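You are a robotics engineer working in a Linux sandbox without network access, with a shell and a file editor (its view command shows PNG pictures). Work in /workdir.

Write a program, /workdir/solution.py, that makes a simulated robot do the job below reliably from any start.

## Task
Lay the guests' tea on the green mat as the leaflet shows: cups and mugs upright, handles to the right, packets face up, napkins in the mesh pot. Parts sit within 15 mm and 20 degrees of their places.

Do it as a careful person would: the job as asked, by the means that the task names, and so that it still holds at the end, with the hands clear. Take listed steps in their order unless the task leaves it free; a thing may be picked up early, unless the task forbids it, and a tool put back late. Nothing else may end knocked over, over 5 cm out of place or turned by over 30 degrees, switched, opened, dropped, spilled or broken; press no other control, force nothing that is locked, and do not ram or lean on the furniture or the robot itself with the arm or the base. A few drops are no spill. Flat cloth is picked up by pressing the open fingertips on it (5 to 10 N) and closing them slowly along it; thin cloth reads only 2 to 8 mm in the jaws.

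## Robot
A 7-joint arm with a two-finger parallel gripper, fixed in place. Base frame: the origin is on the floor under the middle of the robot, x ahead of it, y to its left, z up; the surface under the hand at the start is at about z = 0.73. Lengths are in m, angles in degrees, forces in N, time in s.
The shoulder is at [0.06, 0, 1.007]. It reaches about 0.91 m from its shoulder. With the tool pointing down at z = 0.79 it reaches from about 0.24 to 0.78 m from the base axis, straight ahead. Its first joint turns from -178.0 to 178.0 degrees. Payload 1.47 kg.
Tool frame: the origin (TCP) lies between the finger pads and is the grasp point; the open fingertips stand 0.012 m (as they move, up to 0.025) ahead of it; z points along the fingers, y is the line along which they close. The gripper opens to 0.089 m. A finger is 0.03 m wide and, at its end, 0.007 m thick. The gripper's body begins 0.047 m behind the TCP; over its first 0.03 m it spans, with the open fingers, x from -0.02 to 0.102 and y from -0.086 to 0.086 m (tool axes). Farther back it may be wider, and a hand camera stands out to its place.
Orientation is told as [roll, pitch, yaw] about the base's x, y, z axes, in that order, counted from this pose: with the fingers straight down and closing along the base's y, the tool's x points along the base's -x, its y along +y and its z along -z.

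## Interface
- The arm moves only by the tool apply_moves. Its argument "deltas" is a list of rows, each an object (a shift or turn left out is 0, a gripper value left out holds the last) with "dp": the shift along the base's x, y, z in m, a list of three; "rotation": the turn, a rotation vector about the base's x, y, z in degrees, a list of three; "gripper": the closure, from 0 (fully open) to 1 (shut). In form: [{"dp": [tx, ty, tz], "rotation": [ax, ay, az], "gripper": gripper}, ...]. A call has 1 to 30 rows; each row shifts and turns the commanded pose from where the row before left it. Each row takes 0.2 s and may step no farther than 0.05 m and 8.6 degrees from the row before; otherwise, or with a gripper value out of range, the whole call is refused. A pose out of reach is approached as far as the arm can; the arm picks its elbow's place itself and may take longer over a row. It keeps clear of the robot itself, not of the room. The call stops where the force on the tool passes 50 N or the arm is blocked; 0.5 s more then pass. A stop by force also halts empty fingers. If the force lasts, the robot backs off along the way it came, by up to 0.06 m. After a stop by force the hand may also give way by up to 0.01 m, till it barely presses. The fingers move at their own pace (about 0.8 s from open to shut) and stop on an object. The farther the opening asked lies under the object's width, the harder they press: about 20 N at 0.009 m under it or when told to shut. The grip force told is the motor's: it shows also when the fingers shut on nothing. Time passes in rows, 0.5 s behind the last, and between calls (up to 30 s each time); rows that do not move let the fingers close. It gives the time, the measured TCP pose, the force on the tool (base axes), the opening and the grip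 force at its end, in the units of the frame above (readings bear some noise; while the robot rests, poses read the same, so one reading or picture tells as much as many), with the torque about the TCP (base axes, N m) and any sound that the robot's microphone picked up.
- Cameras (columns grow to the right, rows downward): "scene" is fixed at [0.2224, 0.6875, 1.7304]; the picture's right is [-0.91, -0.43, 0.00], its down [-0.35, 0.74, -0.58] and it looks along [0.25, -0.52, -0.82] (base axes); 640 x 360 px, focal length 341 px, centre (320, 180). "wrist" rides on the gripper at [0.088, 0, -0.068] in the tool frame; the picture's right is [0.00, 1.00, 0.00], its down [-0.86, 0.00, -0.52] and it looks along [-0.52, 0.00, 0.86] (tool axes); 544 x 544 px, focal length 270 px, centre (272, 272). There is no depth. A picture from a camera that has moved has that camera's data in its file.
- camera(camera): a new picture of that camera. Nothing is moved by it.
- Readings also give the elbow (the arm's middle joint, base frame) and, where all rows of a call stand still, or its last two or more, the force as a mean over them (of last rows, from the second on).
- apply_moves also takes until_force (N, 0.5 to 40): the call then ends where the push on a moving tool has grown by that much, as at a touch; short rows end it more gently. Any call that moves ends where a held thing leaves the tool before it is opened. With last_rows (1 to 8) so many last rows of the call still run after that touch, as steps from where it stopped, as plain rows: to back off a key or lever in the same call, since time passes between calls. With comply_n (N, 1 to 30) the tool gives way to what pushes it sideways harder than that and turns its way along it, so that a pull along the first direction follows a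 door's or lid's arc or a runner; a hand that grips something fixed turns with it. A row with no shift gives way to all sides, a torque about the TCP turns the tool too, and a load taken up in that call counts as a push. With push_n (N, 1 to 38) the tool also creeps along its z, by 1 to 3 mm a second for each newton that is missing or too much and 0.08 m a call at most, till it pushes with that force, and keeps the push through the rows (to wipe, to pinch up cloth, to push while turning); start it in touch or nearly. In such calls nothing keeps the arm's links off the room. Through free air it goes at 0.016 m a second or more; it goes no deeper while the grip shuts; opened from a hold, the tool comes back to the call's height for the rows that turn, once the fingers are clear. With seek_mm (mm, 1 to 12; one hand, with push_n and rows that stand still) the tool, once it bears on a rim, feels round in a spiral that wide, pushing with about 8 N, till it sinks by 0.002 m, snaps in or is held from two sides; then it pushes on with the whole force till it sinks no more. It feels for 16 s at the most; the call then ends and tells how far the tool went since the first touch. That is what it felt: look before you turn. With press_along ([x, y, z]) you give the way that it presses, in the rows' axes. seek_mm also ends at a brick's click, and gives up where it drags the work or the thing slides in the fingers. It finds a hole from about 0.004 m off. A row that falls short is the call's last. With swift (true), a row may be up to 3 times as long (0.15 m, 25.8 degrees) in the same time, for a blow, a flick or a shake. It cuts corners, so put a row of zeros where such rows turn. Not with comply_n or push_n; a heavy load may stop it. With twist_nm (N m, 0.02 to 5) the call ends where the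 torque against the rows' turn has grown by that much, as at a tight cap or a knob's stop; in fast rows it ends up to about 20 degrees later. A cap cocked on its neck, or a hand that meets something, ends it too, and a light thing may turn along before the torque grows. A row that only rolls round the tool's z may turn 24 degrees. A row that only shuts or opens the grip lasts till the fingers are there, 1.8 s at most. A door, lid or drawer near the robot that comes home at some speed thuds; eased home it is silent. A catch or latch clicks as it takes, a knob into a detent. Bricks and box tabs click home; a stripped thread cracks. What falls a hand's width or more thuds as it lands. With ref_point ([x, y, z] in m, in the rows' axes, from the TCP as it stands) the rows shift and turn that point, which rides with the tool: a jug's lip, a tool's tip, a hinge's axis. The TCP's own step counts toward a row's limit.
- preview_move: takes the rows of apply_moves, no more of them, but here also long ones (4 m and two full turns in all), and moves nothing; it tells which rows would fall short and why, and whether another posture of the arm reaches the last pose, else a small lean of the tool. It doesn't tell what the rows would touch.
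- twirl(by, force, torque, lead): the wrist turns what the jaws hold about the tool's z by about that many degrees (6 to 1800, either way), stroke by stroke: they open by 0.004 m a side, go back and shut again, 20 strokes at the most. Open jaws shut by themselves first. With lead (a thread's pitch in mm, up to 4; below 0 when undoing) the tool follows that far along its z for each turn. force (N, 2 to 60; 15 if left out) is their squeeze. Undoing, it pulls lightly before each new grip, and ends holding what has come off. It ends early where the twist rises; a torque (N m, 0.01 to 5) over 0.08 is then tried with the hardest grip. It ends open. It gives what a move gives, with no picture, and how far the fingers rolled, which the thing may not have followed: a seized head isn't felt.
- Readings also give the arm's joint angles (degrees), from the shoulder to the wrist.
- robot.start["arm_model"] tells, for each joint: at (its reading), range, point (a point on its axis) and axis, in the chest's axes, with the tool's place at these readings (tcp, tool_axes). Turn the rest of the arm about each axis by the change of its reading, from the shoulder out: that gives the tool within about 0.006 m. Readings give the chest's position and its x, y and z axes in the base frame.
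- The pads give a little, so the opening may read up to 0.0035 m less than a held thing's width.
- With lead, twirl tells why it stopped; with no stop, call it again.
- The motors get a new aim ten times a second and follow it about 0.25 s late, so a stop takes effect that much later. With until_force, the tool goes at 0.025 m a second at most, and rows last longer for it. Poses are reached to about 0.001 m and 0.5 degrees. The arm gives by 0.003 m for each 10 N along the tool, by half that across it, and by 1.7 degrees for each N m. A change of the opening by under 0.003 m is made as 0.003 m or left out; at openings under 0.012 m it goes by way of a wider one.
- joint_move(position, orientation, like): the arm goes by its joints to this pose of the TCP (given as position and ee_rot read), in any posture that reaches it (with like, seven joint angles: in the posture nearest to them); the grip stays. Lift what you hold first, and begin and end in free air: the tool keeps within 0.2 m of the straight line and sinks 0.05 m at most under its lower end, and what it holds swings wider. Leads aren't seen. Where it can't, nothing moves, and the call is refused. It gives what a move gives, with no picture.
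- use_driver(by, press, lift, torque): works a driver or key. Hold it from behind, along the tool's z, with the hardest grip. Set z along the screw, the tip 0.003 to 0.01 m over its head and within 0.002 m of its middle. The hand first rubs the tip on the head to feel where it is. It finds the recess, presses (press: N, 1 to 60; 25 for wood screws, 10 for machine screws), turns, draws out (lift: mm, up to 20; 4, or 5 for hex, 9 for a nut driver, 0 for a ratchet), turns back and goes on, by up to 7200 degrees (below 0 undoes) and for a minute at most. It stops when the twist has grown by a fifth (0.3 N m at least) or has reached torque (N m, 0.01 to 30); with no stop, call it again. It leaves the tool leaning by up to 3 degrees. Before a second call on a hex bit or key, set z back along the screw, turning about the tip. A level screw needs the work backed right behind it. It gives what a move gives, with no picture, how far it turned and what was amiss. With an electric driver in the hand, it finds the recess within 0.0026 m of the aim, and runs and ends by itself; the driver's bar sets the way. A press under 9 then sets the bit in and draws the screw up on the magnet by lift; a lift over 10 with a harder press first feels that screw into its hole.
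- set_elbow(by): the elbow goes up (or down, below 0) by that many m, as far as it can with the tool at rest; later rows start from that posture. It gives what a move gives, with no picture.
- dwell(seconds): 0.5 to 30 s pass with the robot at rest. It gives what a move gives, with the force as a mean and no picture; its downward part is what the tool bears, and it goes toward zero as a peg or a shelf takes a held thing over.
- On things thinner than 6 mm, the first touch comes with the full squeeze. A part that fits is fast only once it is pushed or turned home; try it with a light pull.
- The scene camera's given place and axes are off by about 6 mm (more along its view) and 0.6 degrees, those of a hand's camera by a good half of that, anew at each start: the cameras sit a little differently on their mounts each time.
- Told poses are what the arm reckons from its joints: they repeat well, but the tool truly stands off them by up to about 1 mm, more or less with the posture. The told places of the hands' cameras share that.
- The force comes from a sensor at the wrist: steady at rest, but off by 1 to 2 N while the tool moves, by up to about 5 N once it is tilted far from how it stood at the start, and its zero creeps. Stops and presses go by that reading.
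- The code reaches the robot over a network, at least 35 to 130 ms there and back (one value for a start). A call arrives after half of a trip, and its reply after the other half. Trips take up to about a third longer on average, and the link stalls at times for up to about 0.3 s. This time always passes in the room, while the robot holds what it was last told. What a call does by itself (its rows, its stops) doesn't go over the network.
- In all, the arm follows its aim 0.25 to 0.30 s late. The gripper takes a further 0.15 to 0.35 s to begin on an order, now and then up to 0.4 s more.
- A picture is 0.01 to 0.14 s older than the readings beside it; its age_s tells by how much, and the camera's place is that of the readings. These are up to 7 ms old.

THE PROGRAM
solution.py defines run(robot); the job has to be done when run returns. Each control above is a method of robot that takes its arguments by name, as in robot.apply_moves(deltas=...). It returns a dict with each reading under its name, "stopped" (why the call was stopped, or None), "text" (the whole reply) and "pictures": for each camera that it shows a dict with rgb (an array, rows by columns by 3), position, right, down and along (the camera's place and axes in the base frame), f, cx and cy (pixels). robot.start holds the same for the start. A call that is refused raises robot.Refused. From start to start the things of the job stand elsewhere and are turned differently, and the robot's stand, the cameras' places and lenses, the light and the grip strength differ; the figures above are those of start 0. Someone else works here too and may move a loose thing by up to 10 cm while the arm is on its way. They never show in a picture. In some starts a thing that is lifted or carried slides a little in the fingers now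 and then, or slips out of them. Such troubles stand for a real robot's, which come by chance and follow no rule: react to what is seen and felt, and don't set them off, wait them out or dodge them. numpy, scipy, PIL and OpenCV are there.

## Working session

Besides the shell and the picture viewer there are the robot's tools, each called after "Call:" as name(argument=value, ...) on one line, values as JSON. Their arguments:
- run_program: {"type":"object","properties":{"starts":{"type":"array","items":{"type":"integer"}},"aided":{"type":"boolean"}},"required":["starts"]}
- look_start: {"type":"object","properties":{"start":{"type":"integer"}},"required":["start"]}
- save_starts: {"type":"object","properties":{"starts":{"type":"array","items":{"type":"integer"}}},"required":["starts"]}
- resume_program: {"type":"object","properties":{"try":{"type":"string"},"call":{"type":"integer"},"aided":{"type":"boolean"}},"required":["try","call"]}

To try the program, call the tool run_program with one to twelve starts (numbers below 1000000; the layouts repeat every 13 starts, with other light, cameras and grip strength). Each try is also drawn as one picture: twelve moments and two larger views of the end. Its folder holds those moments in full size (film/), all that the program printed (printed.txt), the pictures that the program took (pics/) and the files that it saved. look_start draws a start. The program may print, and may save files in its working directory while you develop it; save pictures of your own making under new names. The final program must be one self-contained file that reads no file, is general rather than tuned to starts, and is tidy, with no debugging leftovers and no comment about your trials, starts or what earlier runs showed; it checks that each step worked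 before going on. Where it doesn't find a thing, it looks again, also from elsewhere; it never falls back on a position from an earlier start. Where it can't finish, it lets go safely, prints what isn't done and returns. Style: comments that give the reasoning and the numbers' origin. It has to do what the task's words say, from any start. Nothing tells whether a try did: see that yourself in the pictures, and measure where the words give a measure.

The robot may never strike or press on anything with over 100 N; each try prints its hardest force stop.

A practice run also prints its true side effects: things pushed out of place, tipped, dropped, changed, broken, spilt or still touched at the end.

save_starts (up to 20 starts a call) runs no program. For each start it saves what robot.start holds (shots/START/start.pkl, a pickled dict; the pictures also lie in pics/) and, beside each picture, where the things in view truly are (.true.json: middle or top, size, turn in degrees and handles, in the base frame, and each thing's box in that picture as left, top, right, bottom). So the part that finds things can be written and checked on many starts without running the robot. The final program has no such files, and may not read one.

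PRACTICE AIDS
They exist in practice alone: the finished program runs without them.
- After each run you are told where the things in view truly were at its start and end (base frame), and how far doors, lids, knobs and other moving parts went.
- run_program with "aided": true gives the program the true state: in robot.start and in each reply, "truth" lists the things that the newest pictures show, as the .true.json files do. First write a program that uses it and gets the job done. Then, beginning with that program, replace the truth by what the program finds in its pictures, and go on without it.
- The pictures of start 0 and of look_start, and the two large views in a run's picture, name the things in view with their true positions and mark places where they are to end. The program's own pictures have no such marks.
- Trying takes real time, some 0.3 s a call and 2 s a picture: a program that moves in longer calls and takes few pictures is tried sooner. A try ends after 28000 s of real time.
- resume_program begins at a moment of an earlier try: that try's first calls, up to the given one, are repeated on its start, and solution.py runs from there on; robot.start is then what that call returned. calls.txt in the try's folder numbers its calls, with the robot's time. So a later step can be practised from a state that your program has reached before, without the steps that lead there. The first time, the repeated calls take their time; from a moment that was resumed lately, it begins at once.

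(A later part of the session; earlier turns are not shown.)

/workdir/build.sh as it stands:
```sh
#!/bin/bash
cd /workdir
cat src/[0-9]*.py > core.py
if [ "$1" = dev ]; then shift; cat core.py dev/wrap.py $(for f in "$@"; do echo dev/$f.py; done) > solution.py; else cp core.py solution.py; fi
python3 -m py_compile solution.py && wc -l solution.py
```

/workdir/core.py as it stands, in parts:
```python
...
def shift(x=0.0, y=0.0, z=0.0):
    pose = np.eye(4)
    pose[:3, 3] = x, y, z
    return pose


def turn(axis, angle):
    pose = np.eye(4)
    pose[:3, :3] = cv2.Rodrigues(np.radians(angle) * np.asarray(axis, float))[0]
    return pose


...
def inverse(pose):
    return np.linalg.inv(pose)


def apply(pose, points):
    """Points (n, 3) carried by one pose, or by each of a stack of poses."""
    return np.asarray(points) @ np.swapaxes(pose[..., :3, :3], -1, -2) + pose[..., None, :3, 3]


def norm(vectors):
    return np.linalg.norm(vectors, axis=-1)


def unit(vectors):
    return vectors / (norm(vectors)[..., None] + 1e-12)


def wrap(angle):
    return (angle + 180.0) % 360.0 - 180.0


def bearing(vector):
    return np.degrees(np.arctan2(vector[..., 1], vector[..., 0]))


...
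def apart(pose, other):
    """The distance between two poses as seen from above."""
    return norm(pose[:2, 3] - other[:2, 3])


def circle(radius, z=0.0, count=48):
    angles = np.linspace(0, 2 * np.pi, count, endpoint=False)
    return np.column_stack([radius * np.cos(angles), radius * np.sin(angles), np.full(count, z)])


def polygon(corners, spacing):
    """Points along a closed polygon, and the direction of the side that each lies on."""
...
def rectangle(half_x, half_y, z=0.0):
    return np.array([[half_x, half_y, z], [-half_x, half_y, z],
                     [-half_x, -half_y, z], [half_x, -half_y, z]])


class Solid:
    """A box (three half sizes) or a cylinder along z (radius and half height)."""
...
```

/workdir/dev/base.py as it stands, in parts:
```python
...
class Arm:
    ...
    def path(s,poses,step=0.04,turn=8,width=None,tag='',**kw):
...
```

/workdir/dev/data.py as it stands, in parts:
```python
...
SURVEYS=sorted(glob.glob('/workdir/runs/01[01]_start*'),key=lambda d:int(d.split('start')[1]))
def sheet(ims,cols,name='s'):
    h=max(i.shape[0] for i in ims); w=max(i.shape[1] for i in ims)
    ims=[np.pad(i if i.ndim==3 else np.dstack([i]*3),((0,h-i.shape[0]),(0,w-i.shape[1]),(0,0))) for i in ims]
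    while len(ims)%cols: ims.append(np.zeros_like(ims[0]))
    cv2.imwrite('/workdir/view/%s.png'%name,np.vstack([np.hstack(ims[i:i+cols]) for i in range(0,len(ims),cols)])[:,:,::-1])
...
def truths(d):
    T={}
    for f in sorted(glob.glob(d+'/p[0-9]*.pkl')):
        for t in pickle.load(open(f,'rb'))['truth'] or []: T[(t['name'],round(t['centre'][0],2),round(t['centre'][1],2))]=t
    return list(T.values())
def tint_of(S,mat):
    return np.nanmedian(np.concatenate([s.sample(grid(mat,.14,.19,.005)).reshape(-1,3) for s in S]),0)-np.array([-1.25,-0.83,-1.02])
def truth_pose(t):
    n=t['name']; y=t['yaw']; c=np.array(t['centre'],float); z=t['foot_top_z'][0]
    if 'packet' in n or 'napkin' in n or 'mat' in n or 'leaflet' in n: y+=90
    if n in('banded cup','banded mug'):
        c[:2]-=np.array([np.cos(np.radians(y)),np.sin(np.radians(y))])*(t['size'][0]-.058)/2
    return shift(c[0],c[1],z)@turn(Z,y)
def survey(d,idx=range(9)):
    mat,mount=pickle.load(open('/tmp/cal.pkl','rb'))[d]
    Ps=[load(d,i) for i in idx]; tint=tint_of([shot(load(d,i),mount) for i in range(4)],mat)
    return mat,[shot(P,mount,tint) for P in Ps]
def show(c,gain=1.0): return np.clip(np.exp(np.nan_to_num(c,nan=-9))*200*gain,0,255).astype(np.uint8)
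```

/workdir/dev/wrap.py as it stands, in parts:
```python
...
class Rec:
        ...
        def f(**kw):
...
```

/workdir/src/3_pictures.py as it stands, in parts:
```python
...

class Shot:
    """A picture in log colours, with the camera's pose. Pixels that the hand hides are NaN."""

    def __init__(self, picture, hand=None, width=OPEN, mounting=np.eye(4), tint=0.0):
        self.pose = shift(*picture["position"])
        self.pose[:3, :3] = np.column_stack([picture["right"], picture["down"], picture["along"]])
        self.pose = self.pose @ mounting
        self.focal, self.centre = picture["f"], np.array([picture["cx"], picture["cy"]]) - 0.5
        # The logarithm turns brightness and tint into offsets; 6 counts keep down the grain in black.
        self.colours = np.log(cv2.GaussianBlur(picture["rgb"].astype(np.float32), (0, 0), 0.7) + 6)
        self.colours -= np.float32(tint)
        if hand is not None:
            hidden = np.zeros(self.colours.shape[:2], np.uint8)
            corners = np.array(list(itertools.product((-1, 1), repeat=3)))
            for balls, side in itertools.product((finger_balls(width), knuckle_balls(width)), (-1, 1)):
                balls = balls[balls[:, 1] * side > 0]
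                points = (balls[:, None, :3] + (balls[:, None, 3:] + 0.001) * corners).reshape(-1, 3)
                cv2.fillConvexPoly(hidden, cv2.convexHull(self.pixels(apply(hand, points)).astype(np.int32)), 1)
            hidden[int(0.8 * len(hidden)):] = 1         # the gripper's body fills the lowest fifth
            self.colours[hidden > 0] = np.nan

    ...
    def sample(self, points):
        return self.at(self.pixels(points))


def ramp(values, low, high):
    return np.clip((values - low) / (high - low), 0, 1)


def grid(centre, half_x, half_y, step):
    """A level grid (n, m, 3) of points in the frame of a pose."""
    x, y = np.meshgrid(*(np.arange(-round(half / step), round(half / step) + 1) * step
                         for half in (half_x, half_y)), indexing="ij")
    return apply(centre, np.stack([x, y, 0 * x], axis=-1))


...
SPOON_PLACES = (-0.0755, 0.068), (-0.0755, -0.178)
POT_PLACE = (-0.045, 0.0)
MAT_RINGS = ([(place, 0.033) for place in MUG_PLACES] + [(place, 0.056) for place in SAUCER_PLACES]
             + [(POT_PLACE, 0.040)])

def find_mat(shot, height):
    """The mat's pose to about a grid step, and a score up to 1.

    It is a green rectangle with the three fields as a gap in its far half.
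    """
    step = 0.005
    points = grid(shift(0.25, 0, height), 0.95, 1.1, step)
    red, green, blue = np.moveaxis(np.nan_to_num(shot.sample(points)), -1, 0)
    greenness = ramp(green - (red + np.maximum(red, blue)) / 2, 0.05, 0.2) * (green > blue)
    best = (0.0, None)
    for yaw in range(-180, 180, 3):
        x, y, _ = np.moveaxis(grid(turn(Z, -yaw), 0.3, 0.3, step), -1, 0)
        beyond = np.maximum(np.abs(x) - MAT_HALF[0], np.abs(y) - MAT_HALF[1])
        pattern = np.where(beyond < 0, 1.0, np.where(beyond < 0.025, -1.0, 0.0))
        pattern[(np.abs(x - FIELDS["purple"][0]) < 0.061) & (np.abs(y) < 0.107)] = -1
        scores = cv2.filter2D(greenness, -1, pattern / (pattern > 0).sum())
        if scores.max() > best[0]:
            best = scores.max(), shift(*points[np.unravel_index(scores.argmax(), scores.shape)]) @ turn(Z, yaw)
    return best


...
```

View /workdir/view/s.png

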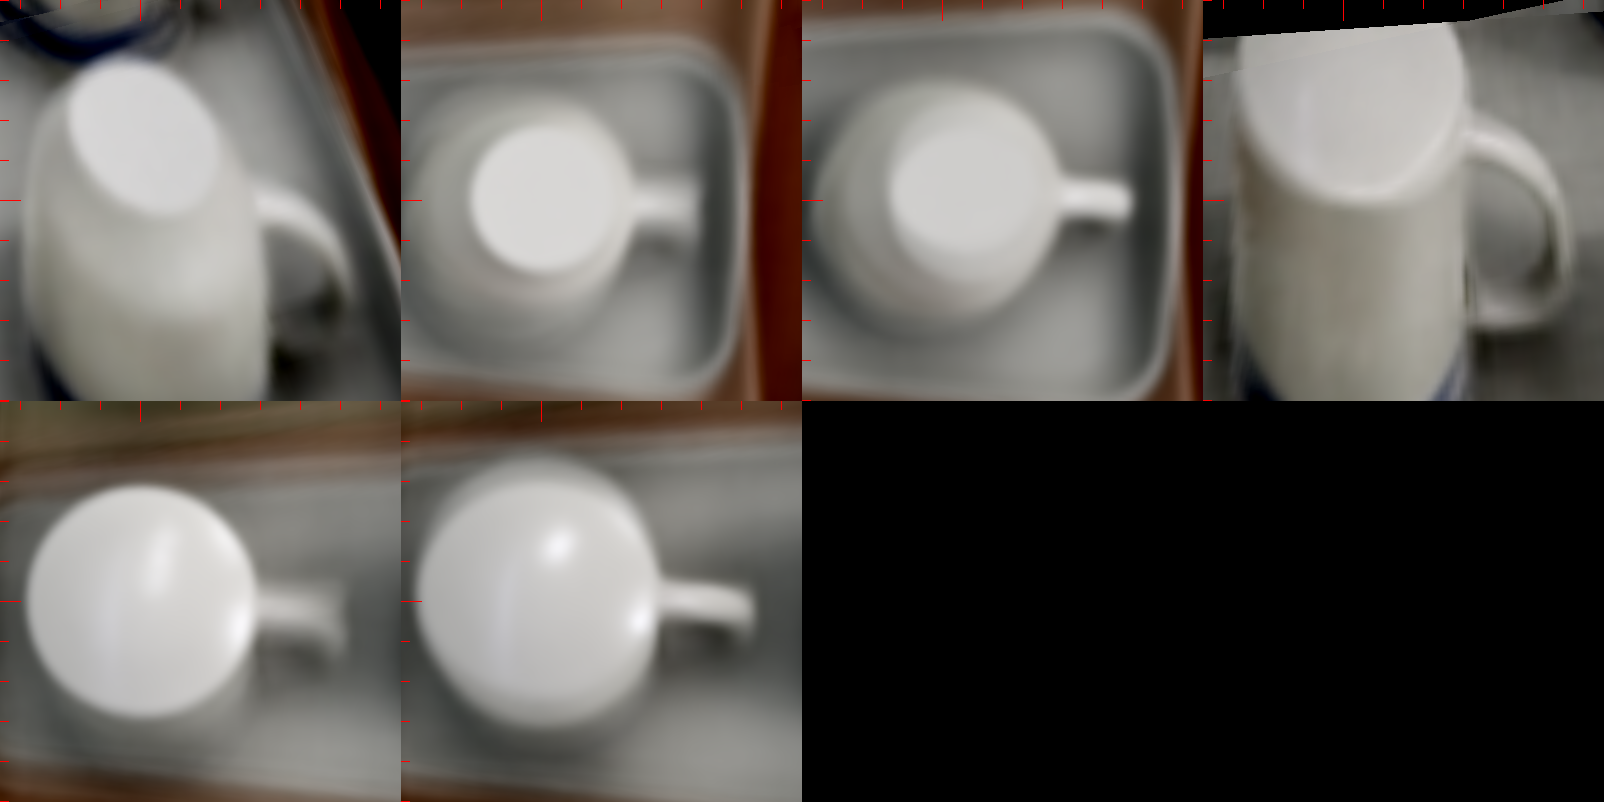

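```bash
cd /workdir && python3 - <<'EOF'
s=open('src/3_pictures.py').read()
s=s.replace('''class Shot:
    """A picture in log colours, with the camera's pose. Pixels that the hand hides are NaN."""
''','''# Colours are given as lightness, red over green, and green over blue. All are logarithms, which
# turns a camera's brightness and tint into offsets; white paper is about (0, 0, 0).
TO_COLOUR = np.array([[1 / 3, 1 / 3, 1 / 3], [1, -1, 0], [0, 1, -1]])
LIGHT, RED, YELLOW = np.eye(3)


class Shot:
    """A picture's colours, with the camera's pose. Pixels that the hand hides are NaN."""
''')
s=s.replace('''        # The logarithm turns brightness and tint into offsets; 6 counts keep down the grain in black.
        self.colours = np.log(cv2.GaussianBlur(picture["rgb"].astype(np.float32), (0, 0), 0.7) + 6)
        self.colours -= np.float32(tint)
''','''        # A slight blur and 6 added counts keep down the grain.
        smooth = cv2.GaussianBlur(picture["rgb"].astype(np.float32), (0, 0), 0.7) + 6
        self.colours = (np.log(smooth) @ TO_COLOUR.T - tint).astype(np.float32)
''')
s=s.replace('''    red, green, blue = np.moveaxis(np.nan_to_num(shot.sample(points)), -1, 0)
    greenness = ramp(green - (red + np.maximum(red, blue)) / 2, 0.05, 0.2) * (green > blue)
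''','''    _, red, yellow = np.moveaxis(np.nan_to_num(shot.sample(points)), -1, 0)
    greenness = ramp((np.minimum(-red, yellow) - red) / 2, 0.05, 0.2) * (yellow > 0)
''')
s=s.replace('''POT_PLACE = (-0.045, 0.0)
''','''POT_PLACE = (-0.045, 0.0)
MAT_COLOUR = np.array([-1.03, -0.42, 0.19])
''')
open('src/3_pictures.py','w').write(s)
s=open('dev/data.py').read()
s=s.replace("-np.array([-1.25,-0.83,-1.02])","-MAT_COLOUR").replace("np.exp(np.nan_to_num(c,nan=-9))","np.exp(np.nan_to_num(c@np.linalg.inv(TO_COLOUR).T,nan=-9))")
open('dev/data.py','w').write(s)
EOF
cat > src/4_finding.py <<'EOF'

# ---------------------------------------------------------------------------- finding things

# Colours as ranges (low, high), from pictures of the things in light and in shade.
WHITE = (-1.15, -0.06, -0.05), (0.6, 0.07, 0.10)
BLACK = (-4.0, -0.15, -0.15), (-1.5, 0.30, 0.22)
WOOD = (-1.8, 0.22, 0.09), (-0.75, 0.40, 0.25)
BRASS = (-1.6, 0.05, 0.58), (0.0, 0.36, 1.5)
GREEN = (-1.6, -0.52, 0.10), (-0.7, -0.28, 0.27)
BAND_BLUE = (-2.3, -0.70, -1.0), (-0.4, 0.02, -0.14)


def likeness(colours, wanted):
    """1 within the wanted range, falling to 0 a little outside."""
    excess = np.maximum(np.float32(wanted[0]) - colours, colours - np.float32(wanted[1]))
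    return np.clip(1 - (excess / np.float32((0.25, 0.05, 0.05))).max(axis=-1), 0, 1)


class Mark:
    """Something to be seen on a thing: probes (k, n, 3) in its frame, and a test of their colours.

    With facing, a probe counts only where that surface normal is turned to the camera.
    """

    def __init__(self, probes, test, facing=None):
        self.probes, self.test, self.facing = np.array(probes, float), test, facing

    def score(self, shots, poses):
        """How well the mark shows, from 0 to 1, with the thing at each of the poses."""
        points = apply(poses, self.probes.reshape(-1, 3))
        total = seen = due = 0
        for shot in shots:
            answers = self.test(shot.sample(points).reshape(len(poses), *self.probes.shape))
            turned_to = np.ones(answers.shape, bool)
            if self.facing is not None:
                toward = unit(shot.pose[:3, 3] - poses[:, :3, 3])
                turned_to = np.einsum("nij,mj,ni->nm", poses[:, :3, :3], self.facing, toward) > 0.3
            valid = turned_to & np.isfinite(answers)
            total, seen = total + np.where(valid, answers, 0).sum(axis=1), seen + valid.sum(axis=1)
            due = np.maximum(due, turned_to.sum(axis=1))
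        # A third may be out of sight for free. A mark that is turned away is no evidence.
        return np.where(due > 0, total / np.maximum(seen, 0.67 * due + 1e-9), 0.6)


def patch(points, colour, facing=None):
    """Points of a given colour."""
    return Mark([points], lambda colours: likeness(colours[:, 0], colour), facing)


def contrast(probes, step, facing=None):
    """The first probe stands out from all the others; step is a clear difference in colour."""
    weights = np.float32(step / (step @ step))

    def test(colours):
        values = colours @ weights
        return np.tanh(np.maximum(values[:, 0] - values[:, 1:].max(axis=1), 0))

    return Mark(probes, test, facing)


def edge(line, step, gap=0.0018):
    """An outline, running anticlockwise, whose inside stands out from its outside."""
    points, outward = line[0], unit(np.cross(line[1], Z))
    return contrast([points - gap * outward, points + gap * outward], step)


def ridge(line, step, gap):
    """A line that stands out from what lies on both sides of it."""
    points, across = line[0], unit(np.cross(line[1], Z))
    return contrast([points, points - gap * across, points + gap * across], step)


def ring(radius, z, count=24):
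    points = circle(radius, z, count)
    return points, unit(np.cross(Z, points))


def upright_poses(points, yaws):
    poses = np.tile(np.eye(4), (len(points), 1, 1))
    poses[:, :3, :3] = Rotation.from_rotvec(np.outer(yaws, Z), degrees=True).as_matrix()
    poses[:, :3, 3] = points
    return poses


def rate(shape, shots, poses):
    """The geometric mean of all marks, so that none may be missing."""
    marks = shape.round_marks + shape.marks
    return np.prod([mark.score(shots, poses) + 0.01 for mark in marks], axis=0) ** (1 / len(marks))


def polish(shape, shots, pose):
    """Climbs from a pose to the best one near it. Returns its score and that pose."""
    steps = np.array(list(itertools.product((0, -1, 1), (0, -1, 1), (0, -1, 1) if shape.marks else (0,))))
    for size in (2, 1, 0.5, 0.25):
        for _ in range(6):
            poses = pose @ upright_poses(0.001 * size * steps * (1, 1, 0), 1.5 * size * steps[:, 2])
            scores = rate(shape, shots, poses)
            pose = poses[scores.argmax()]
            if scores.argmax() == 0:
                break
    return scores.max(), pose


def search(shape, shots, points, yaws=range(0, 360, 6)):
    """Tries the shape at the points (3 mm apart) and turns. Gives (score, pose), best first.

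    Marks that look alike from all sides thin out the points before the turns are tried.
    """
    poses, scores = upright_poses(points, np.zeros(len(points))), np.ones(len(points))
    for index, mark in enumerate(shape.round_marks + shape.marks):
        if index == len(shape.round_marks):
            poses = (poses[:, None] @ np.array([turn(Z, yaw) for yaw in yaws])).reshape(-1, 4, 4)
            scores = np.repeat(scores, len(yaws))
        if len(poses):
            answers = mark.score(shots, poses)
            keep = np.flatnonzero(answers > 0.15)
            keep = keep[np.argsort(-(scores * answers)[keep])[:3000 if index < len(shape.round_marks) else 6000]]
            poses, scores = poses[keep], (scores * answers)[keep]
    found = []
    while len(poses) and len(found) < 5:
        found.append(polish(shape, shots, poses[0]))
        poses = poses[norm(poses[:, :3, 3] - poses[0, :3, 3]) > 0.02]
    return sorted(found, key=lambda item: -item[0])
EOF
cat > src/5_things.py <<'EOF'

# ---------------------------------------------------------------------------- the things

class Shape:
    """A thing as it rests one way up, in a frame on the surface under its middle."""

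    def __init__(self, name, solids, round_marks, marks):
        self.name, self.solids, self.round_marks, self.marks = name, solids, round_marks, marks


def block(half_x, half_y, height, x=0.0, z=0.0):
    return Solid(shift(x, 0, z + height / 2), half_x, half_y, height / 2)


def drum(radius, height, z=0.0):
    return Solid(shift(z=z + height / 2), radius, height / 2)


def spots(xs, ys, z):
    return np.array(list(itertools.product(xs, ys, [z])))


def packet(name, paper, picture):
    """118 x 58 x 22 mm, with x toward the top of its print, where a dark bowl is shown."""
    angles = np.linspace(np.pi / 2, 3 * np.pi / 2, 7)
    bowl = np.column_stack([0.0275 + 0.019 * np.cos(angles), 0.016 * np.sin(angles) - 0.0033, 0 * angles + 0.020])
    return Shape(name, [block(0.059, 0.029, 0.022)], [patch(circle(0.017, 0.02, 12), paper)],
                 [patch(spots((0.015, 0.022), (-0.009, -0.003, 0.003), 0.02), picture),
                  edge(polygon(bowl, 0.006), -0.5 * LIGHT),
                  patch(spots((-0.052, -0.035, 0.0, 0.047, 0.054), (-0.02, -0.004, 0.012), 0.016), paper),
                  packet_outline()])


def packet_outline():
    points, tangents = polygon(rectangle(0.0585, 0.0285, 0.012), 0.012)
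    return edge((points, tangents), 0.3 * LIGHT, 0.0025)


PACKETS = {
    "orange": packet("orange packet", ((-0.9, 0.13, 0.21), (0.2, 0.27, 0.40)), ((-1.8, -0.9, -0.16), (-0.7, -0.25, 0.05))),
    "purple": packet("purple packet", ((-0.8, -0.02, -0.16), (0.3, 0.08, -0.06)), ((-1.6, 0.1, -0.8), (-0.4, 0.45, -0.25))),
    "blue": packet("blue packet", ((-0.8, -0.22, -0.08), (0.2, -0.08, 0.01)), ((-1.9, -0.45, -0.55), (-0.8, -0.1, -0.2)))}


def spoon():
    """108 mm long, with x toward the bowl; the handle is 6 to 9 mm wide."""
    handle = spots(np.linspace(-0.05, 0.018, 9), (0,), 0.004)
    outline = np.vstack([circle(1, 0, 12)[np.r_[7:12, 0:6]] * (0.0155, 0.0112, 0) + (0.039, 0, 0.005),
                         [(0.022, 0.0032, 0.004), (-0.054, 0.0047, 0.004),
                          (-0.054, -0.0047, 0.004), (0.022, -0.0032, 0.004)]])
    middle = np.tile((0, 0, 0.004), (8, 1))
    return Shape("spoon", [block(0.039, 0.0045, 0.006, x=-0.015), block(0.016, 0.011, 0.007, x=0.039)],
                 [patch(middle[:1], BRASS), contrast([middle, circle(0.011, 0.004, 8)], 0.25 * YELLOW)],
                 [patch(handle, BRASS), patch(spots((0.032, 0.039, 0.046), (-0.006, 0, 0.006), 0.004), BRASS),
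                  edge(polygon(outline, 0.007), 0.3 * YELLOW)])


def napkins():
    """116 x 52 x 18 mm along x, with a 21 mm green band round the middle."""
    sides = spots((-0.0103, 0.0103), np.linspace(-0.02, 0.02, 5), 0.018)
    return Shape("napkins", [block(0.058, 0.026, 0.018)],
                 [patch(circle(0.005, 0.018, 4), GREEN), patch(circle(0.022, 0.018, 12), WHITE)],
                 [edge((sides, np.sign(sides[:, :1]) * Y), -0.5 * LIGHT),
                  patch(spots((-0.05, -0.025, 0.025, 0.05), (-0.019, 0, 0.019), 0.018), WHITE),
                  edge(polygon(rectangle(0.058, 0.026, 0.018), 0.012), 0.4 * LIGHT)])


def vessel(name, height, foot, handle):
    """A cup or mug of 29 mm radius, with x toward the handle, given as (radius, depth under the rim)."""
    handle = np.array([(radius, 0, depth) for radius, depth in handle])
    solids = [drum(0.029, height), Solid(shift(*handle.mean(axis=0)), 0.013, 0.004, np.ptp(handle[:, 2]) / 2 + 0.004)]
    band = circle(0.029, 0.008, 24)
    lower = handle[len(handle) // 2:] + 0.002 * Z
    upturned = Shape(name, solids,
                     [patch(circle(0.012, height, 6), WHITE), edge(ring(foot, height), 0.15 * LIGHT),
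                      patch(circle(0.024, height - 0.012, 12), WHITE)],
                     [ridge((lower, np.tile(X, (len(lower), 1))), 0.15 * LIGHT, 0.0065)])
    return upturned


SPOON, NAPKINS = spoon(), napkins()
SAUCER = Shape("saucer", [drum(0.053, 0.019)],
               [patch(circle(0.041, 0.014, 12), WHITE), ridge(ring(0.049, 0.017), -0.12 * YELLOW, 0.004),
                edge(ring(0.047, 0.016), 0.35 * LIGHT)], [])
POT = Shape("pot", [drum(0.036, 0.088)],
            [patch(circle(0.0348, 0.087, 12), WHITE), ridge(ring(0.0348, 0.087), 0.5 * LIGHT, 0.004),
             patch(np.vstack([circle(0.02, 0.04, 6), circle(0.02, 0.01, 6)]), BLACK)], [])
MUG = vessel("mug", 0.072, 0.0285, [(0.034, 0.010), (0.040, 0.010), (0.046, 0.012), (0.052, 0.018), (0.054, 0.026),
                                    (0.052, 0.038), (0.047, 0.047), (0.041, 0.052), (0.035, 0.055)])
CUP = vessel("cup", 0.055, 0.018, [(0.034, 0.008), (0.039, 0.008), (0.044, 0.010), (0.048, 0.014), (0.049, 0.019),
                                   (0.048, 0.026), (0.044, 0.032), (0.039, 0.036), (0.034, 0.039)])
EOF
cat > dev/t1.py <<'EOF'
import sys,time,warnings; sys.path.insert(0,'/workdir/dev'); warnings.simplefilter('ignore')
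from data import *
SH={'orange snack packet':PACKETS['orange'],'blue snack packet':PACKETS['blue'],'purple snack packet':PACKETS['purple'],'brass spoon':SPOON,'napkin bundle':NAPKINS,'banded saucer':SAUCER,'small mesh pot':POT,'banded mug':MUG,'banded cup':CUP}
if sys.argv[1:]: SH={k:v for k,v in SH.items() if any(a in k for a in sys.argv[1:])}
R={k:([],[],[]) for k in SH}
for d in SURVEYS:
    mat,S=survey(d,[0,4,5,6,7,8]); T=truths(d)
    pts=grid(mat@shift(.13,.08,-.002),.33,.68,.003).reshape(-1,3)
    for k,sh in SH.items():
        t0=time.time(); F=[]
        for i,s in enumerate(S):
            v=s.pose[:3,3]-pts; ok=(v[:,2]/norm(v)>.72)
            F+=[(sc,p,i) for sc,p in search(sh,[s],pts[ok]+(0,0,.002 if 'cup' in k or 'mug' in k else -.001))]
        F.sort(key=lambda f:-f[0]); R[k][2].append(time.time()-t0)
        tp=[truth_pose(t) for t in T if t['name']==k]
        for p in tp:
            m=[f for f in F if apart(f[1],p)<.012]
            if not m: print(d[-2:],k,'MISSED',p[:3,3]); continue
            e=(inverse(p)@m[0][1]); ang=bearing(e[:,0]) if sh.marks else 0
            if 'napkin' in k: ang=wrap(2*ang)/2
            R[k][0].append((m[0][0],e[0,3]*1000,e[1,3]*1000,ang,int(d[-2:])))
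        m=[f for f in F if all(apart(f[1],p)>.03 for p in tp)]
        if m: R[k][1].append((round(m[0][0],2),d[-2:],m[0][2],np.round(apply(inverse(mat),m[0][1][None,:3,3])[0,:2],2).tolist()))
np.set_printoptions(precision=2,suppress=True,linewidth=200)
for k,(a,b,t) in R.items():
    a=np.array(a); print(k,'score',np.sort(a[:,0])[[0,1,len(a)//2]],'mean',a[:,1:4].mean(0),'max',abs(a[:,1:4]).max(0),'t %.1f'%np.mean(t),'\n    false',[(float(x[0]),*x[1:]) for x in sorted(b)[::-1][:3]])
EOF
./build.sh && python3 dev/t1.py
```

```text
681 solution.py
16 banded cup MISSED [0.3307979 0.4020989 0.734    ]
orange snack packet score [0.84 0.87 0.89] mean [-1.04 -0.3   0.21] max [2.44 2.15 1.75] t 1.2 
    false [(0.61, '16', 3, [0.11, -0.35]), (0.61, '14', 1, [0.1, -0.34]), (0.6, '20', 1, [0.1, -0.34])]
blue snack packet score [0.94 0.94 0.95] mean [-1.63  0.21 -0.11] max [2.63 1.28 0.62] t 0.9 
    false [(0.68, '23', 2, [0.09, -0.26]), (0.66, '21', 2, [0.1, -0.27]), (0.66, '18', 2, [0.11, -0.26])]
purple snack packet score [0.75 0.9  0.93] mean [-1.2  -0.73 -0.14] max [2.37 1.67 1.87] t 0.8 
    false [(0.68, '20', 1, [0.22, -0.45]), (0.6, '19', 1, [0.1, -0.44]), (0.6, '16', 1, [0.09, -0.43])]
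brass spoon score [0.87 0.87 0.9 ] mean [-0.29  0.29  1.29] max [9.36 2.7  3.75] t 0.3 
    false [(0.81, '14', 4, [0.32, 0.77]), (0.77, '25', 4, [0.32, 0.77]), (0.76, '24', 4, [0.32, 0.77])]
napkin bundle score [0.93 0.93 0.94] mean [0.04 0.38 0.13] max [2.45 1.46 0.5 ] t 0.3 
    false [(0.63, '17', 0, [0.24, 0.05]), (0.62, '23', 4, [0.34, 0.06]), (0.6, '16', 4, [0.28, 0.03])]
banded saucer score [0.85 0.86 0.97] mean [0.02 0.15 0.  ] max [1.5  1.57 0.  ] t 0.4 
    false [(0.42, '14', 0, [0.01, 0.34]), (0.4, '22', 0, [0.02, 0.35]), (0.39, '23', 0, [0.01, 0.34])]
small mesh pot score [0.92 0.93 0.96] mean [0.15 0.38 0.  ] max [1.53 2.47 0.  ] t 0.5 
    false [(0.4, '18', 0, [-0.11, 0.25]), (0.37, '21', 0, [-0.11, 0.23]), (0.34, '22', 3, [0.43, -0.14])]
banded mug score [0.92 0.97 0.99] mean [0.05 0.07 0.49] max [1.38 2.48 1.87] t 1.1 
    false [(0.93, '23', 5, [-0.09, 0.32]), (0.91, '25', 5, [-0.08, 0.42]), (0.91, '24', 5, [-0.08, 0.39])]
banded cup score [0.88 0.89 0.91] mean [0.08 0.52 0.73] max [1.34 2.51 4.  ] t 0.9 
    false [(0.87, '17', 3, [0.38, -0.03]), (0.86, '20', 3, [0.41, 0.25]), (0.85, '23', 4, [0.25, -0.04])]
```

```bash
cd /workdir && cat > /tmp/a.py <<'EOF'
import sys,time,warnings; sys.path.insert(0,'/workdir/dev'); warnings.simplefilter('ignore')
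from data import *
ims=[];acc=[]
for d in SURVEYS:
    mat,S=survey(d,[0,4,5,6,7,8]); T=truths(d)
    G=grid(mat@shift(.13,.15,-.004),.40,.80,.004); best=np.zeros(G.shape[:2]); C=np.full(G.shape,np.nan); W=np.zeros(G.shape[:2],bool)
    for s in S:
        v=s.pose[:3,3]-G; k=v[...,2]/norm(v); c=s.sample(G); ok=np.isfinite(c[...,0])&(k>best); C[ok]=c[ok]; best[ok]=k[ok]
        W|=(likeness(c,WOOD)>.5)&(k>.6)
    im=show(C,1.3); e=W&~ndimage.binary_erosion(W); im[e]=(0,255,255)
    im=np.ascontiguousarray(im[::-1,::-1]); cv2.putText(im,d[-2:],(4,14),0,.5,(255,255,0)); ims.append(cv2.resize(im,None,fx=1.25,fy=1.25))
    t=[t for t in T if 'tea setting' in t['name']][0]; p=truth_pose(t)
    B=p@shift(-.0965,0,0)@turn(Y,-60)
    G=grid(B@shift(.15,0,0),.18,.24,.001)
    for s in S:
        c=s.sample(G)
        if ((s.pose[:3,3]-B[:3,3])@B[:3,2])>.08: acc.append(c)
    print(d[-2:],np.round((inverse(mat)@p)[:2,3],3),round(bearing((inverse(mat)@p)[:,0]),1),[(t['name'],np.round(apply(inverse(mat),[t['centre']])[0,:2],2).tolist(),t['size']) for t in T if 'leaflet' in t['name'] and 'tea setting' not in t['name']])
ims.append(show(np.nanmedian(acc,0))[::-1,::-1])
sheet(ims[:12],3); sheet([cv2.resize(ims[-1],None,fx=2,fy=2)],1,'t')
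EOF
python3 /tmp/a.py
```

```text
13 [ 0.293 -0.002] -5.1 []
14 [ 0.31  -0.018] -8.0 []
15 [0.289 0.039] -1.2 []
16 [0.275 0.019] -0.1 []
17 [ 0.292 -0.012] -3.3 []
18 [ 0.31  -0.023] -6.3 []
19 [ 0.279 -0.042] 0.6 []
20 [ 0.3  -0.01] -2.3 []
21 [ 0.304 -0.024] -4.3 []
22 [ 0.287 -0.003] 2.7 []
23 [0.302 0.003] -3.1 []
24 [0.304 0.001] -5.3 []
25 [ 0.316 -0.013] -6.1 []
```

View /workdir/view/s.png

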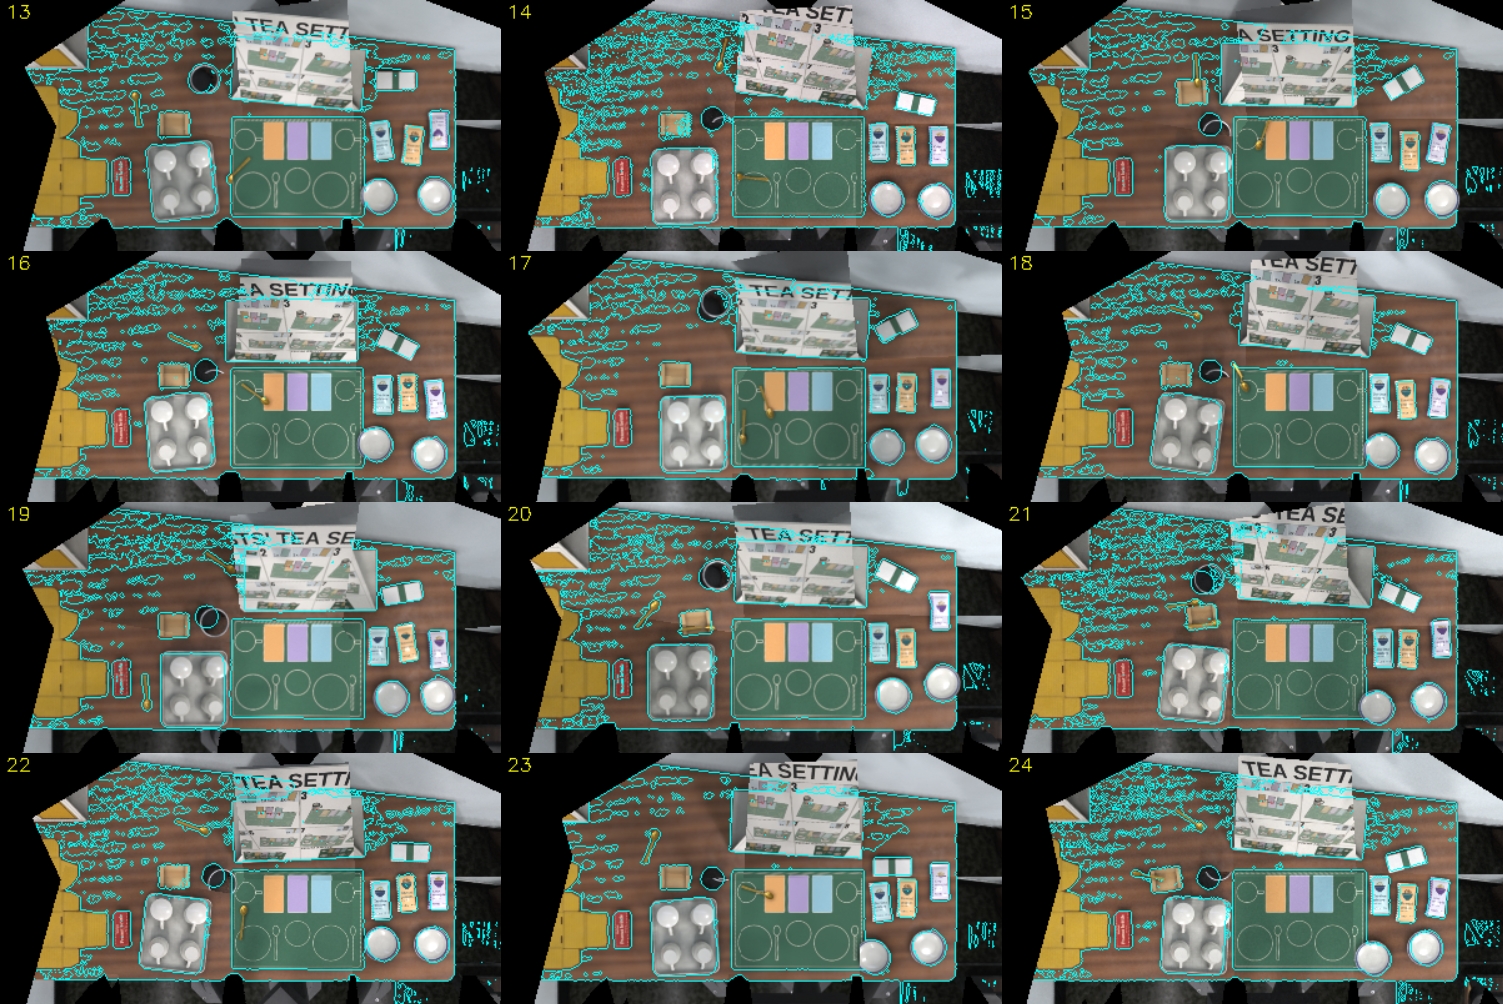

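View /workdir/view/t.png

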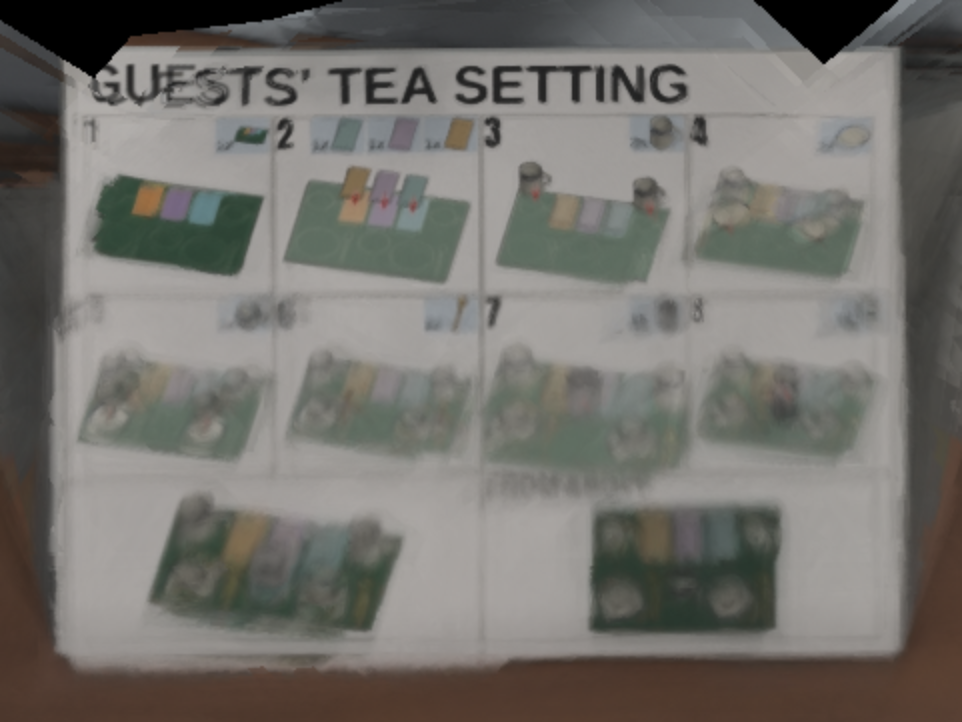

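```bash
cd /workdir && cat > /tmp/a.py <<'EOF'
import sys,time,warnings; sys.path.insert(0,'/workdir/dev'); warnings.simplefilter('ignore')
from data import *
np.set_printoptions(precision=2,suppress=True,linewidth=200)
for d in SURVEYS[::2]:
    mat,S=survey(d,[0,4,5,6,7,8]); T=truths(d)
    def st(G,n):
        c=np.concatenate([s.sample(G).reshape(-1,3) for s in S if np.min(unit(s.pose[:3,3]-G)[...,2])>.7] or [np.zeros((1,3))]); print(d[-2:],n,*np.nanpercentile(c,[1,50,99],axis=0).T,end=' | ')
    st(grid(mat@shift(.38,.52,-.004),.06,.08,.002),'far'); st(grid(mat@shift(-.172,0,-.004),.006,.15,.002),'front')
    t=[t for t in T if 'rest' in t['name']][0]; st(grid(truth_pose(t)@shift(z=.008),.04,.03,.002),'rest')
    t=[t for t in T if 'carton' in t['name']][0]; st(grid(truth_pose(t)@shift(z=.02),.015,.015,.002),'carton'); print()
print(t)
EOF
python3 /tmp/a.py
```

```text
13 far [-1.44 -1.28 -1.16] [0.31 0.34 0.36] [0.22 0.27 0.32] | 13 front [-1.21 -1.07 -0.97] [0.26 0.3  0.32] [0.14 0.19 0.23] | 13 rest [-1.12 -0.74 -0.53] [0.15 0.19 0.23] [0.26 0.3  0.37] | 13 carton [-1.29 -0.87 -0.45] [0.23 0.57 0.99] [0.03 0.08 0.11] | 
15 far [-1.41 -1.26 -1.13] [0.33 0.35 0.37] [0.22 0.28 0.33] | 15 front [-1.18 -1.04 -0.94] [0.26 0.29 0.31] [0.14 0.18 0.22] | 15 rest [-1.44 -0.71 -0.21] [-0.03  0.2   0.27] [0.02 0.31 0.93] | 15 carton [-1.29 -0.88 -0.34] [0.28 0.66 1.06] [0.   0.07 0.1 ] | 
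17 far [-1.28 -1.15 -1.05] [0.31 0.33 0.36] [0.22 0.27 0.32] | 17 front [-1.28 -1.1  -0.99] [0.24 0.27 0.3 ] [0.12 0.17 0.22] | 17 rest [-0.95 -0.66 -0.45] [0.14 0.18 0.23] [0.26 0.3  0.38] | 17 carton [-1.14 -0.73 -0.34] [0.23 0.54 1.  ] [0.02 0.08 0.11] | 
19 far [-1.52 -1.37 -1.25] [0.32 0.35 0.38] [0.22 0.28 0.33] | 19 front [-1.1  -0.97 -0.89] [0.26 0.3  0.33] [0.15 0.2  0.23] | 19 rest [-1.09 -0.75 -0.6 ] [0.17 0.2  0.25] [0.27 0.31 0.38] | 19 carton [-1.31 -0.91 -0.48] [0.24 0.59 0.99] [0.01 0.07 0.1 ] | 
21 far [-1.42 -1.27 -1.15] [0.31 0.35 0.39] [0.21 0.28 0.34] | 21 front [-1.24 -1.07 -0.91] [0.25 0.29 0.32] [0.13 0.18 0.23] | 21 rest [-1.48 -0.79 -0.49] [0.16 0.21 0.27] [0.26 0.34 0.97] | 21 carton [-1.24 -0.89 -0.4 ] [0.28 0.68 1.08] [0.01 0.08 0.12] | 
23 far [-1.42 -1.3  -1.17] [0.3  0.33 0.35] [0.2  0.25 0.3 ] | 23 front [-1.25 -1.08 -0.95] [0.27 0.3  0.34] [0.16 0.2  0.26] | 23 rest [-1.   -0.7  -0.55] [0.15 0.19 0.23] [0.24 0.29 0.36] | 23 carton [-1.17 -0.87 -0.36] [0.23 0.65 0.98] [-0.03  0.05  0.09] | 
25 far [-1.53 -1.35 -1.18] [0.31 0.34 0.36] [0.2  0.26 0.31] | 25 front [-1.25 -1.08 -0.93] [0.27 0.31 0.34] [0.15 0.2  0.26] | 25 rest [-1.23 -0.77 -0.49] [0.16 0.19 0.24] [0.25 0.29 0.37] | 25 carton [-1.26 -0.95 -0.36] [0.3  0.73 1.05] [0.01 0.07 0.12] | 
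{'name': 'red brittle carton', 'centre': [0.395, 0.543, 0.738], 'size': [0.11, 0.042, 0.017], 'yaw': 2.0, 'tilt': 0, 'foot_top_z': [0.73, 0.747]}
```

```bash
cd /workdir && cat dev/e2.py dev/e4.py | head -70; sed -n 1,200p dev/base.py | grep -n -A14 "def go\|def tool\|def path" | head -70
```

```text
def run(robot):
    a=Arm(robot)
    a.jump([0.36,-0.3,0.92],tool(0))
    for beta in (45,30,15,0):
        a.go([0.36,-0.33,0.90],tool(0),width=0.03); a.pic('look')
        t=a.true('saucer',np.array([0.33,-0.25])); say('=====',beta,tt(t)); c=np.array(t['centre'])
        u=heading(90)
        # tool y along +-u
        R=tool(0); R=rot(np.cross(UP,u),beta)@R
        z=R[:,2]
        tip=c+u*(0.0525-0.008); tip[2]=0.73+0.0115
        a.go(tip-z*0.025+[0,0,0.05],R,width=0.016)
        a.pic('pre'); t=a.true('saucer',c); say(tt(t)); c=np.array(t['centre'])
        tip=c+u*(0.0525-0.007); tip[2]=0.73+0.0125
        if beta<20: tip=c+u*(0.0525-0.004); tip[2]=0.73+0.014
        p=tip-z*0.025
        a.go(p-z*0.02); a.go(p,until_force=6); a.pic('at'); say(tt(a.true('saucer',c)))
        a.grip(0); say(tt(a.true('saucer',c)))
        a.go(a.cp+[0,0,0.04]); a.pic('up'); say(tt(a.true('saucer',c)))
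        a.go(a.cp+[0.02,0,0.0]);a.go(a.cp+[-0.02,0,0.0]); say(tt(a.true('saucer',c)))
        a.go(a.cp+[0,0,-0.041],until_force=3); say(tt(a.true('saucer',c)))
        a.grip(0.016); say(tt(a.true('saucer',c)))
        a.go(a.cp-z*0.03); say(tt(a.true('saucer',c)))
        a.go(a.cp+[0,0,0.05])
def run(robot):
    a=Arm(robot)
    def T(n): say('   ',tt(a.true(n,a.p)))
    def tipat(p,R,w): return np.array(p)-R[:,2]*(0.0245 if w<0.04 else 0.022)
    a.jump([0.45,-0.25,0.92],tool(0)); a.pic('look')
    t=a.true('blue'); c=np.array(t['centre']); R=tool(t['yaw']+90)
    a.go(c+[0,0,0.06],R,width=0.078); a.go(tipat([c[0],c[1],0.733],R,0.06),until_force=6); a.grip(0.052);T('blue'); a.grip(0.045); T('blue'); a.pic('pk')
    a.go(a.cp+[0,0,0.03]); a.go([0.507,-0.04,a.cp[2]],tool(0)); a.go(a.cp+[0,0,-0.03],until_force=3); a.grip(0.07); T('blue'); a.go(a.cp+[0,0,0.1]); a.pic('pk')
    a.go([0.39,0.18,0.88]); a.pic('sp')
    t=a.true('spoon',a.p); c=np.array(t['centre']); R=tool(t['yaw'])
    a.go(c+[0,0,0.04],R,width=0.025); a.go(tipat([c[0],c[1],0.730],R,0.02),until_force=2,step=0.004); T('spoon'); a.go(a.cp+[0,0,0.0007]); a.grip(0); T('spoon'); a.pic('sp')
    a.go(a.cp+[0,0,0.03]); T('spoon'); a.go([0.35,0.10,a.cp[2]],tool(0)); T('spoon'); a.go(a.cp+[0,0,-0.034],until_force=2); a.grip(0.02); T('spoon'); a.go(a.cp+[0,0,0.15]); a.pic('sp')
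    a.go([0.55,0.31,0.93],tool(90),width=0.089); a.pic('pot'); t=a.true('pot'); c=np.array(t['centre'])
    a.go([c[0],c[1],0.86]); a.go([c[0],c[1],0.803],until_force=5); a.grip(0.06); T('pot'); a.pic('pot'); a.go(a.cp+[0,0,0.04]); a.go([0.385,0.035,a.cp[2]]); a.go(a.cp+[0,0,-0.04],until_force=3); a.grip(0.089); T('pot'); a.go(a.cp+[0,0,0.12]); a.pic('pot')
    pc=np.array(a.true('pot')['centre'])
    a.jump([0.56,-0.33,0.93],tool(0)); a.pic('nap'); t=a.true('napkin'); c=np.array(t['centre']); H=t['yaw']-90
    R=tool(H,45); g=c-heading(H)*0.036; g[2]=0.73+0.0125
    a.go(tipat(g,R,0.06)+[0,0,0.07],R,width=0.07); a.go(tipat(g,R,0.06),until_force=5); a.grip(0.047); T('napkin'); a.grip(0.04); T('napkin'); a.pic('nap')
    a.go(a.cp+[0,0,0.14]); T('napkin')
    R=tool(0,-45); g=np.r_[pc[:2],0.734+0.088+0.094+0.015]+[0.0035,0,0]
    a.go(tipat(g,R,0.06),R); a.pic('nap'); T('napkin'); a.go(a.cp+[0,0,-0.105],until_force=3); T('napkin'); a.pic('nap'); a.grip(0.07); T('napkin'); a.go(a.cp-R[:,2]*0.05); a.pic('nap'); T('napkin'); T('pot')
    a.go([0.45,0.035,1.0],tool(0)); a.pic('end')
9:def tool(cam_dir,tilt=0,roll=0):
10-    """camera side toward heading cam_dir; tilt>0 lifts camera side (tool points toward cam_dir)"""
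11-    x=heading(cam_dir); z=-UP; y=np.cross(z,x)
12-    R=np.column_stack([x,y,z])
13-    return R@rot([0,1,0],tilt)@rot([1,0,0],roll)
14-class Kin:
15-    def __init__(s,start):
16-        m=start['arm_model']; c=np.array(start['chest position']); A=np.array(start['chest axes']).T
17-        s.at=np.array(m['at']); s.lo,s.hi=np.array(m['range']).T
18-        s.pt=np.array(m['point'])@A.T+c; s.ax=np.array(m['axis'])@A.T; s.ax/=np.linalg.norm(s.ax,axis=1)[:,None]
19-        s.tcp=A@np.array(m['tcp'])+c; s.R=A@np.array(m['tool_axes']).T
20-        s.K=[np.array([[0,-a[2],a[1]],[a[2],0,-a[0]],[-a[1],a[0],0]]) for a in s.ax]
21-    def fk(s,q):
22-        R=np.eye(3); t=np.zeros(3); P=[];A=[]
23-        for i,d in enumerate(np.radians(q-s.at)):
--
53:    def path(s,poses,step=0.04,turn=8,width=None,tag='',**kw):
54-        rows=[]; p0,Ra=s.cp,s.cR
55-        for p,R in poses:
56-            p=np.array(p,float); rv=Rot.from_matrix(R@Ra.T).as_rotvec(degrees=True); d=p-p0
57-            n=int(max(np.linalg.norm(d)/step,np.linalg.norm(rv)/turn))+1
58-            rows+=[{'dp':list(d/n),'rotation':list(rv/n)} for _ in range(n)]
59-            p0,Ra=p,R
60-        if width is not None: rows[0]['gripper']=closure(width)
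61-        s.cp,s.cR=p0,Ra
62-        for i in range(0,len(rows),30):
63-            s.take(s.robot.apply_moves(deltas=rows[i:i+30],**kw))
64-            if s.r['stopped']: break
65-        s.log(tag)
66-        if s.r['stopped']: s.sync()
67-        return s.r['stopped']
68:    def go(s,p,R=None,**kw): return s.path([(p,s.cR if R is None else R)],**kw)
69-    def grip(s,width,tag='grip'):
70-        s.take(s.robot.apply_moves(deltas=[{'gripper':closure(width)}])); s.log(tag+' %.3f'%width)
71-    def jump(s,p,R,q=None):
72-        p=np.array(p,float); q,e=s.kin.ik(p,R,q)
73-        s.take(s.robot.joint_move(position=list(p),orientation=list(Rot.from_matrix(R@R0.T).as_euler('xyz',degrees=True)),like=list(q)))
74-        s.cp,s.cR=p,R; s.log('jump %s %.4f'%(np.round(q),e))
75-    def pic(s,name='',cam='wrist'):
76-        r=s.robot.camera(camera=cam); s.truth=r.get('truth'); P=r['pictures'][cam]
77-        pickle.dump(dict(P,p=s.p,R=s.R,w=s.w,truth=s.truth),open('p%02d_%s.pkl'%(s.n,name),'wb')); s.n+=1
78-        return P
79-    def true(s,name,near=None):
80-        T=s.r.get('truth') or s.truth
81-        c=[t for t in T if name in t['name']]
82-        if near is not None: c.sort(key=lambda t:np.linalg.norm(np.array(t['centre'][:2])-near[:2]))
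```

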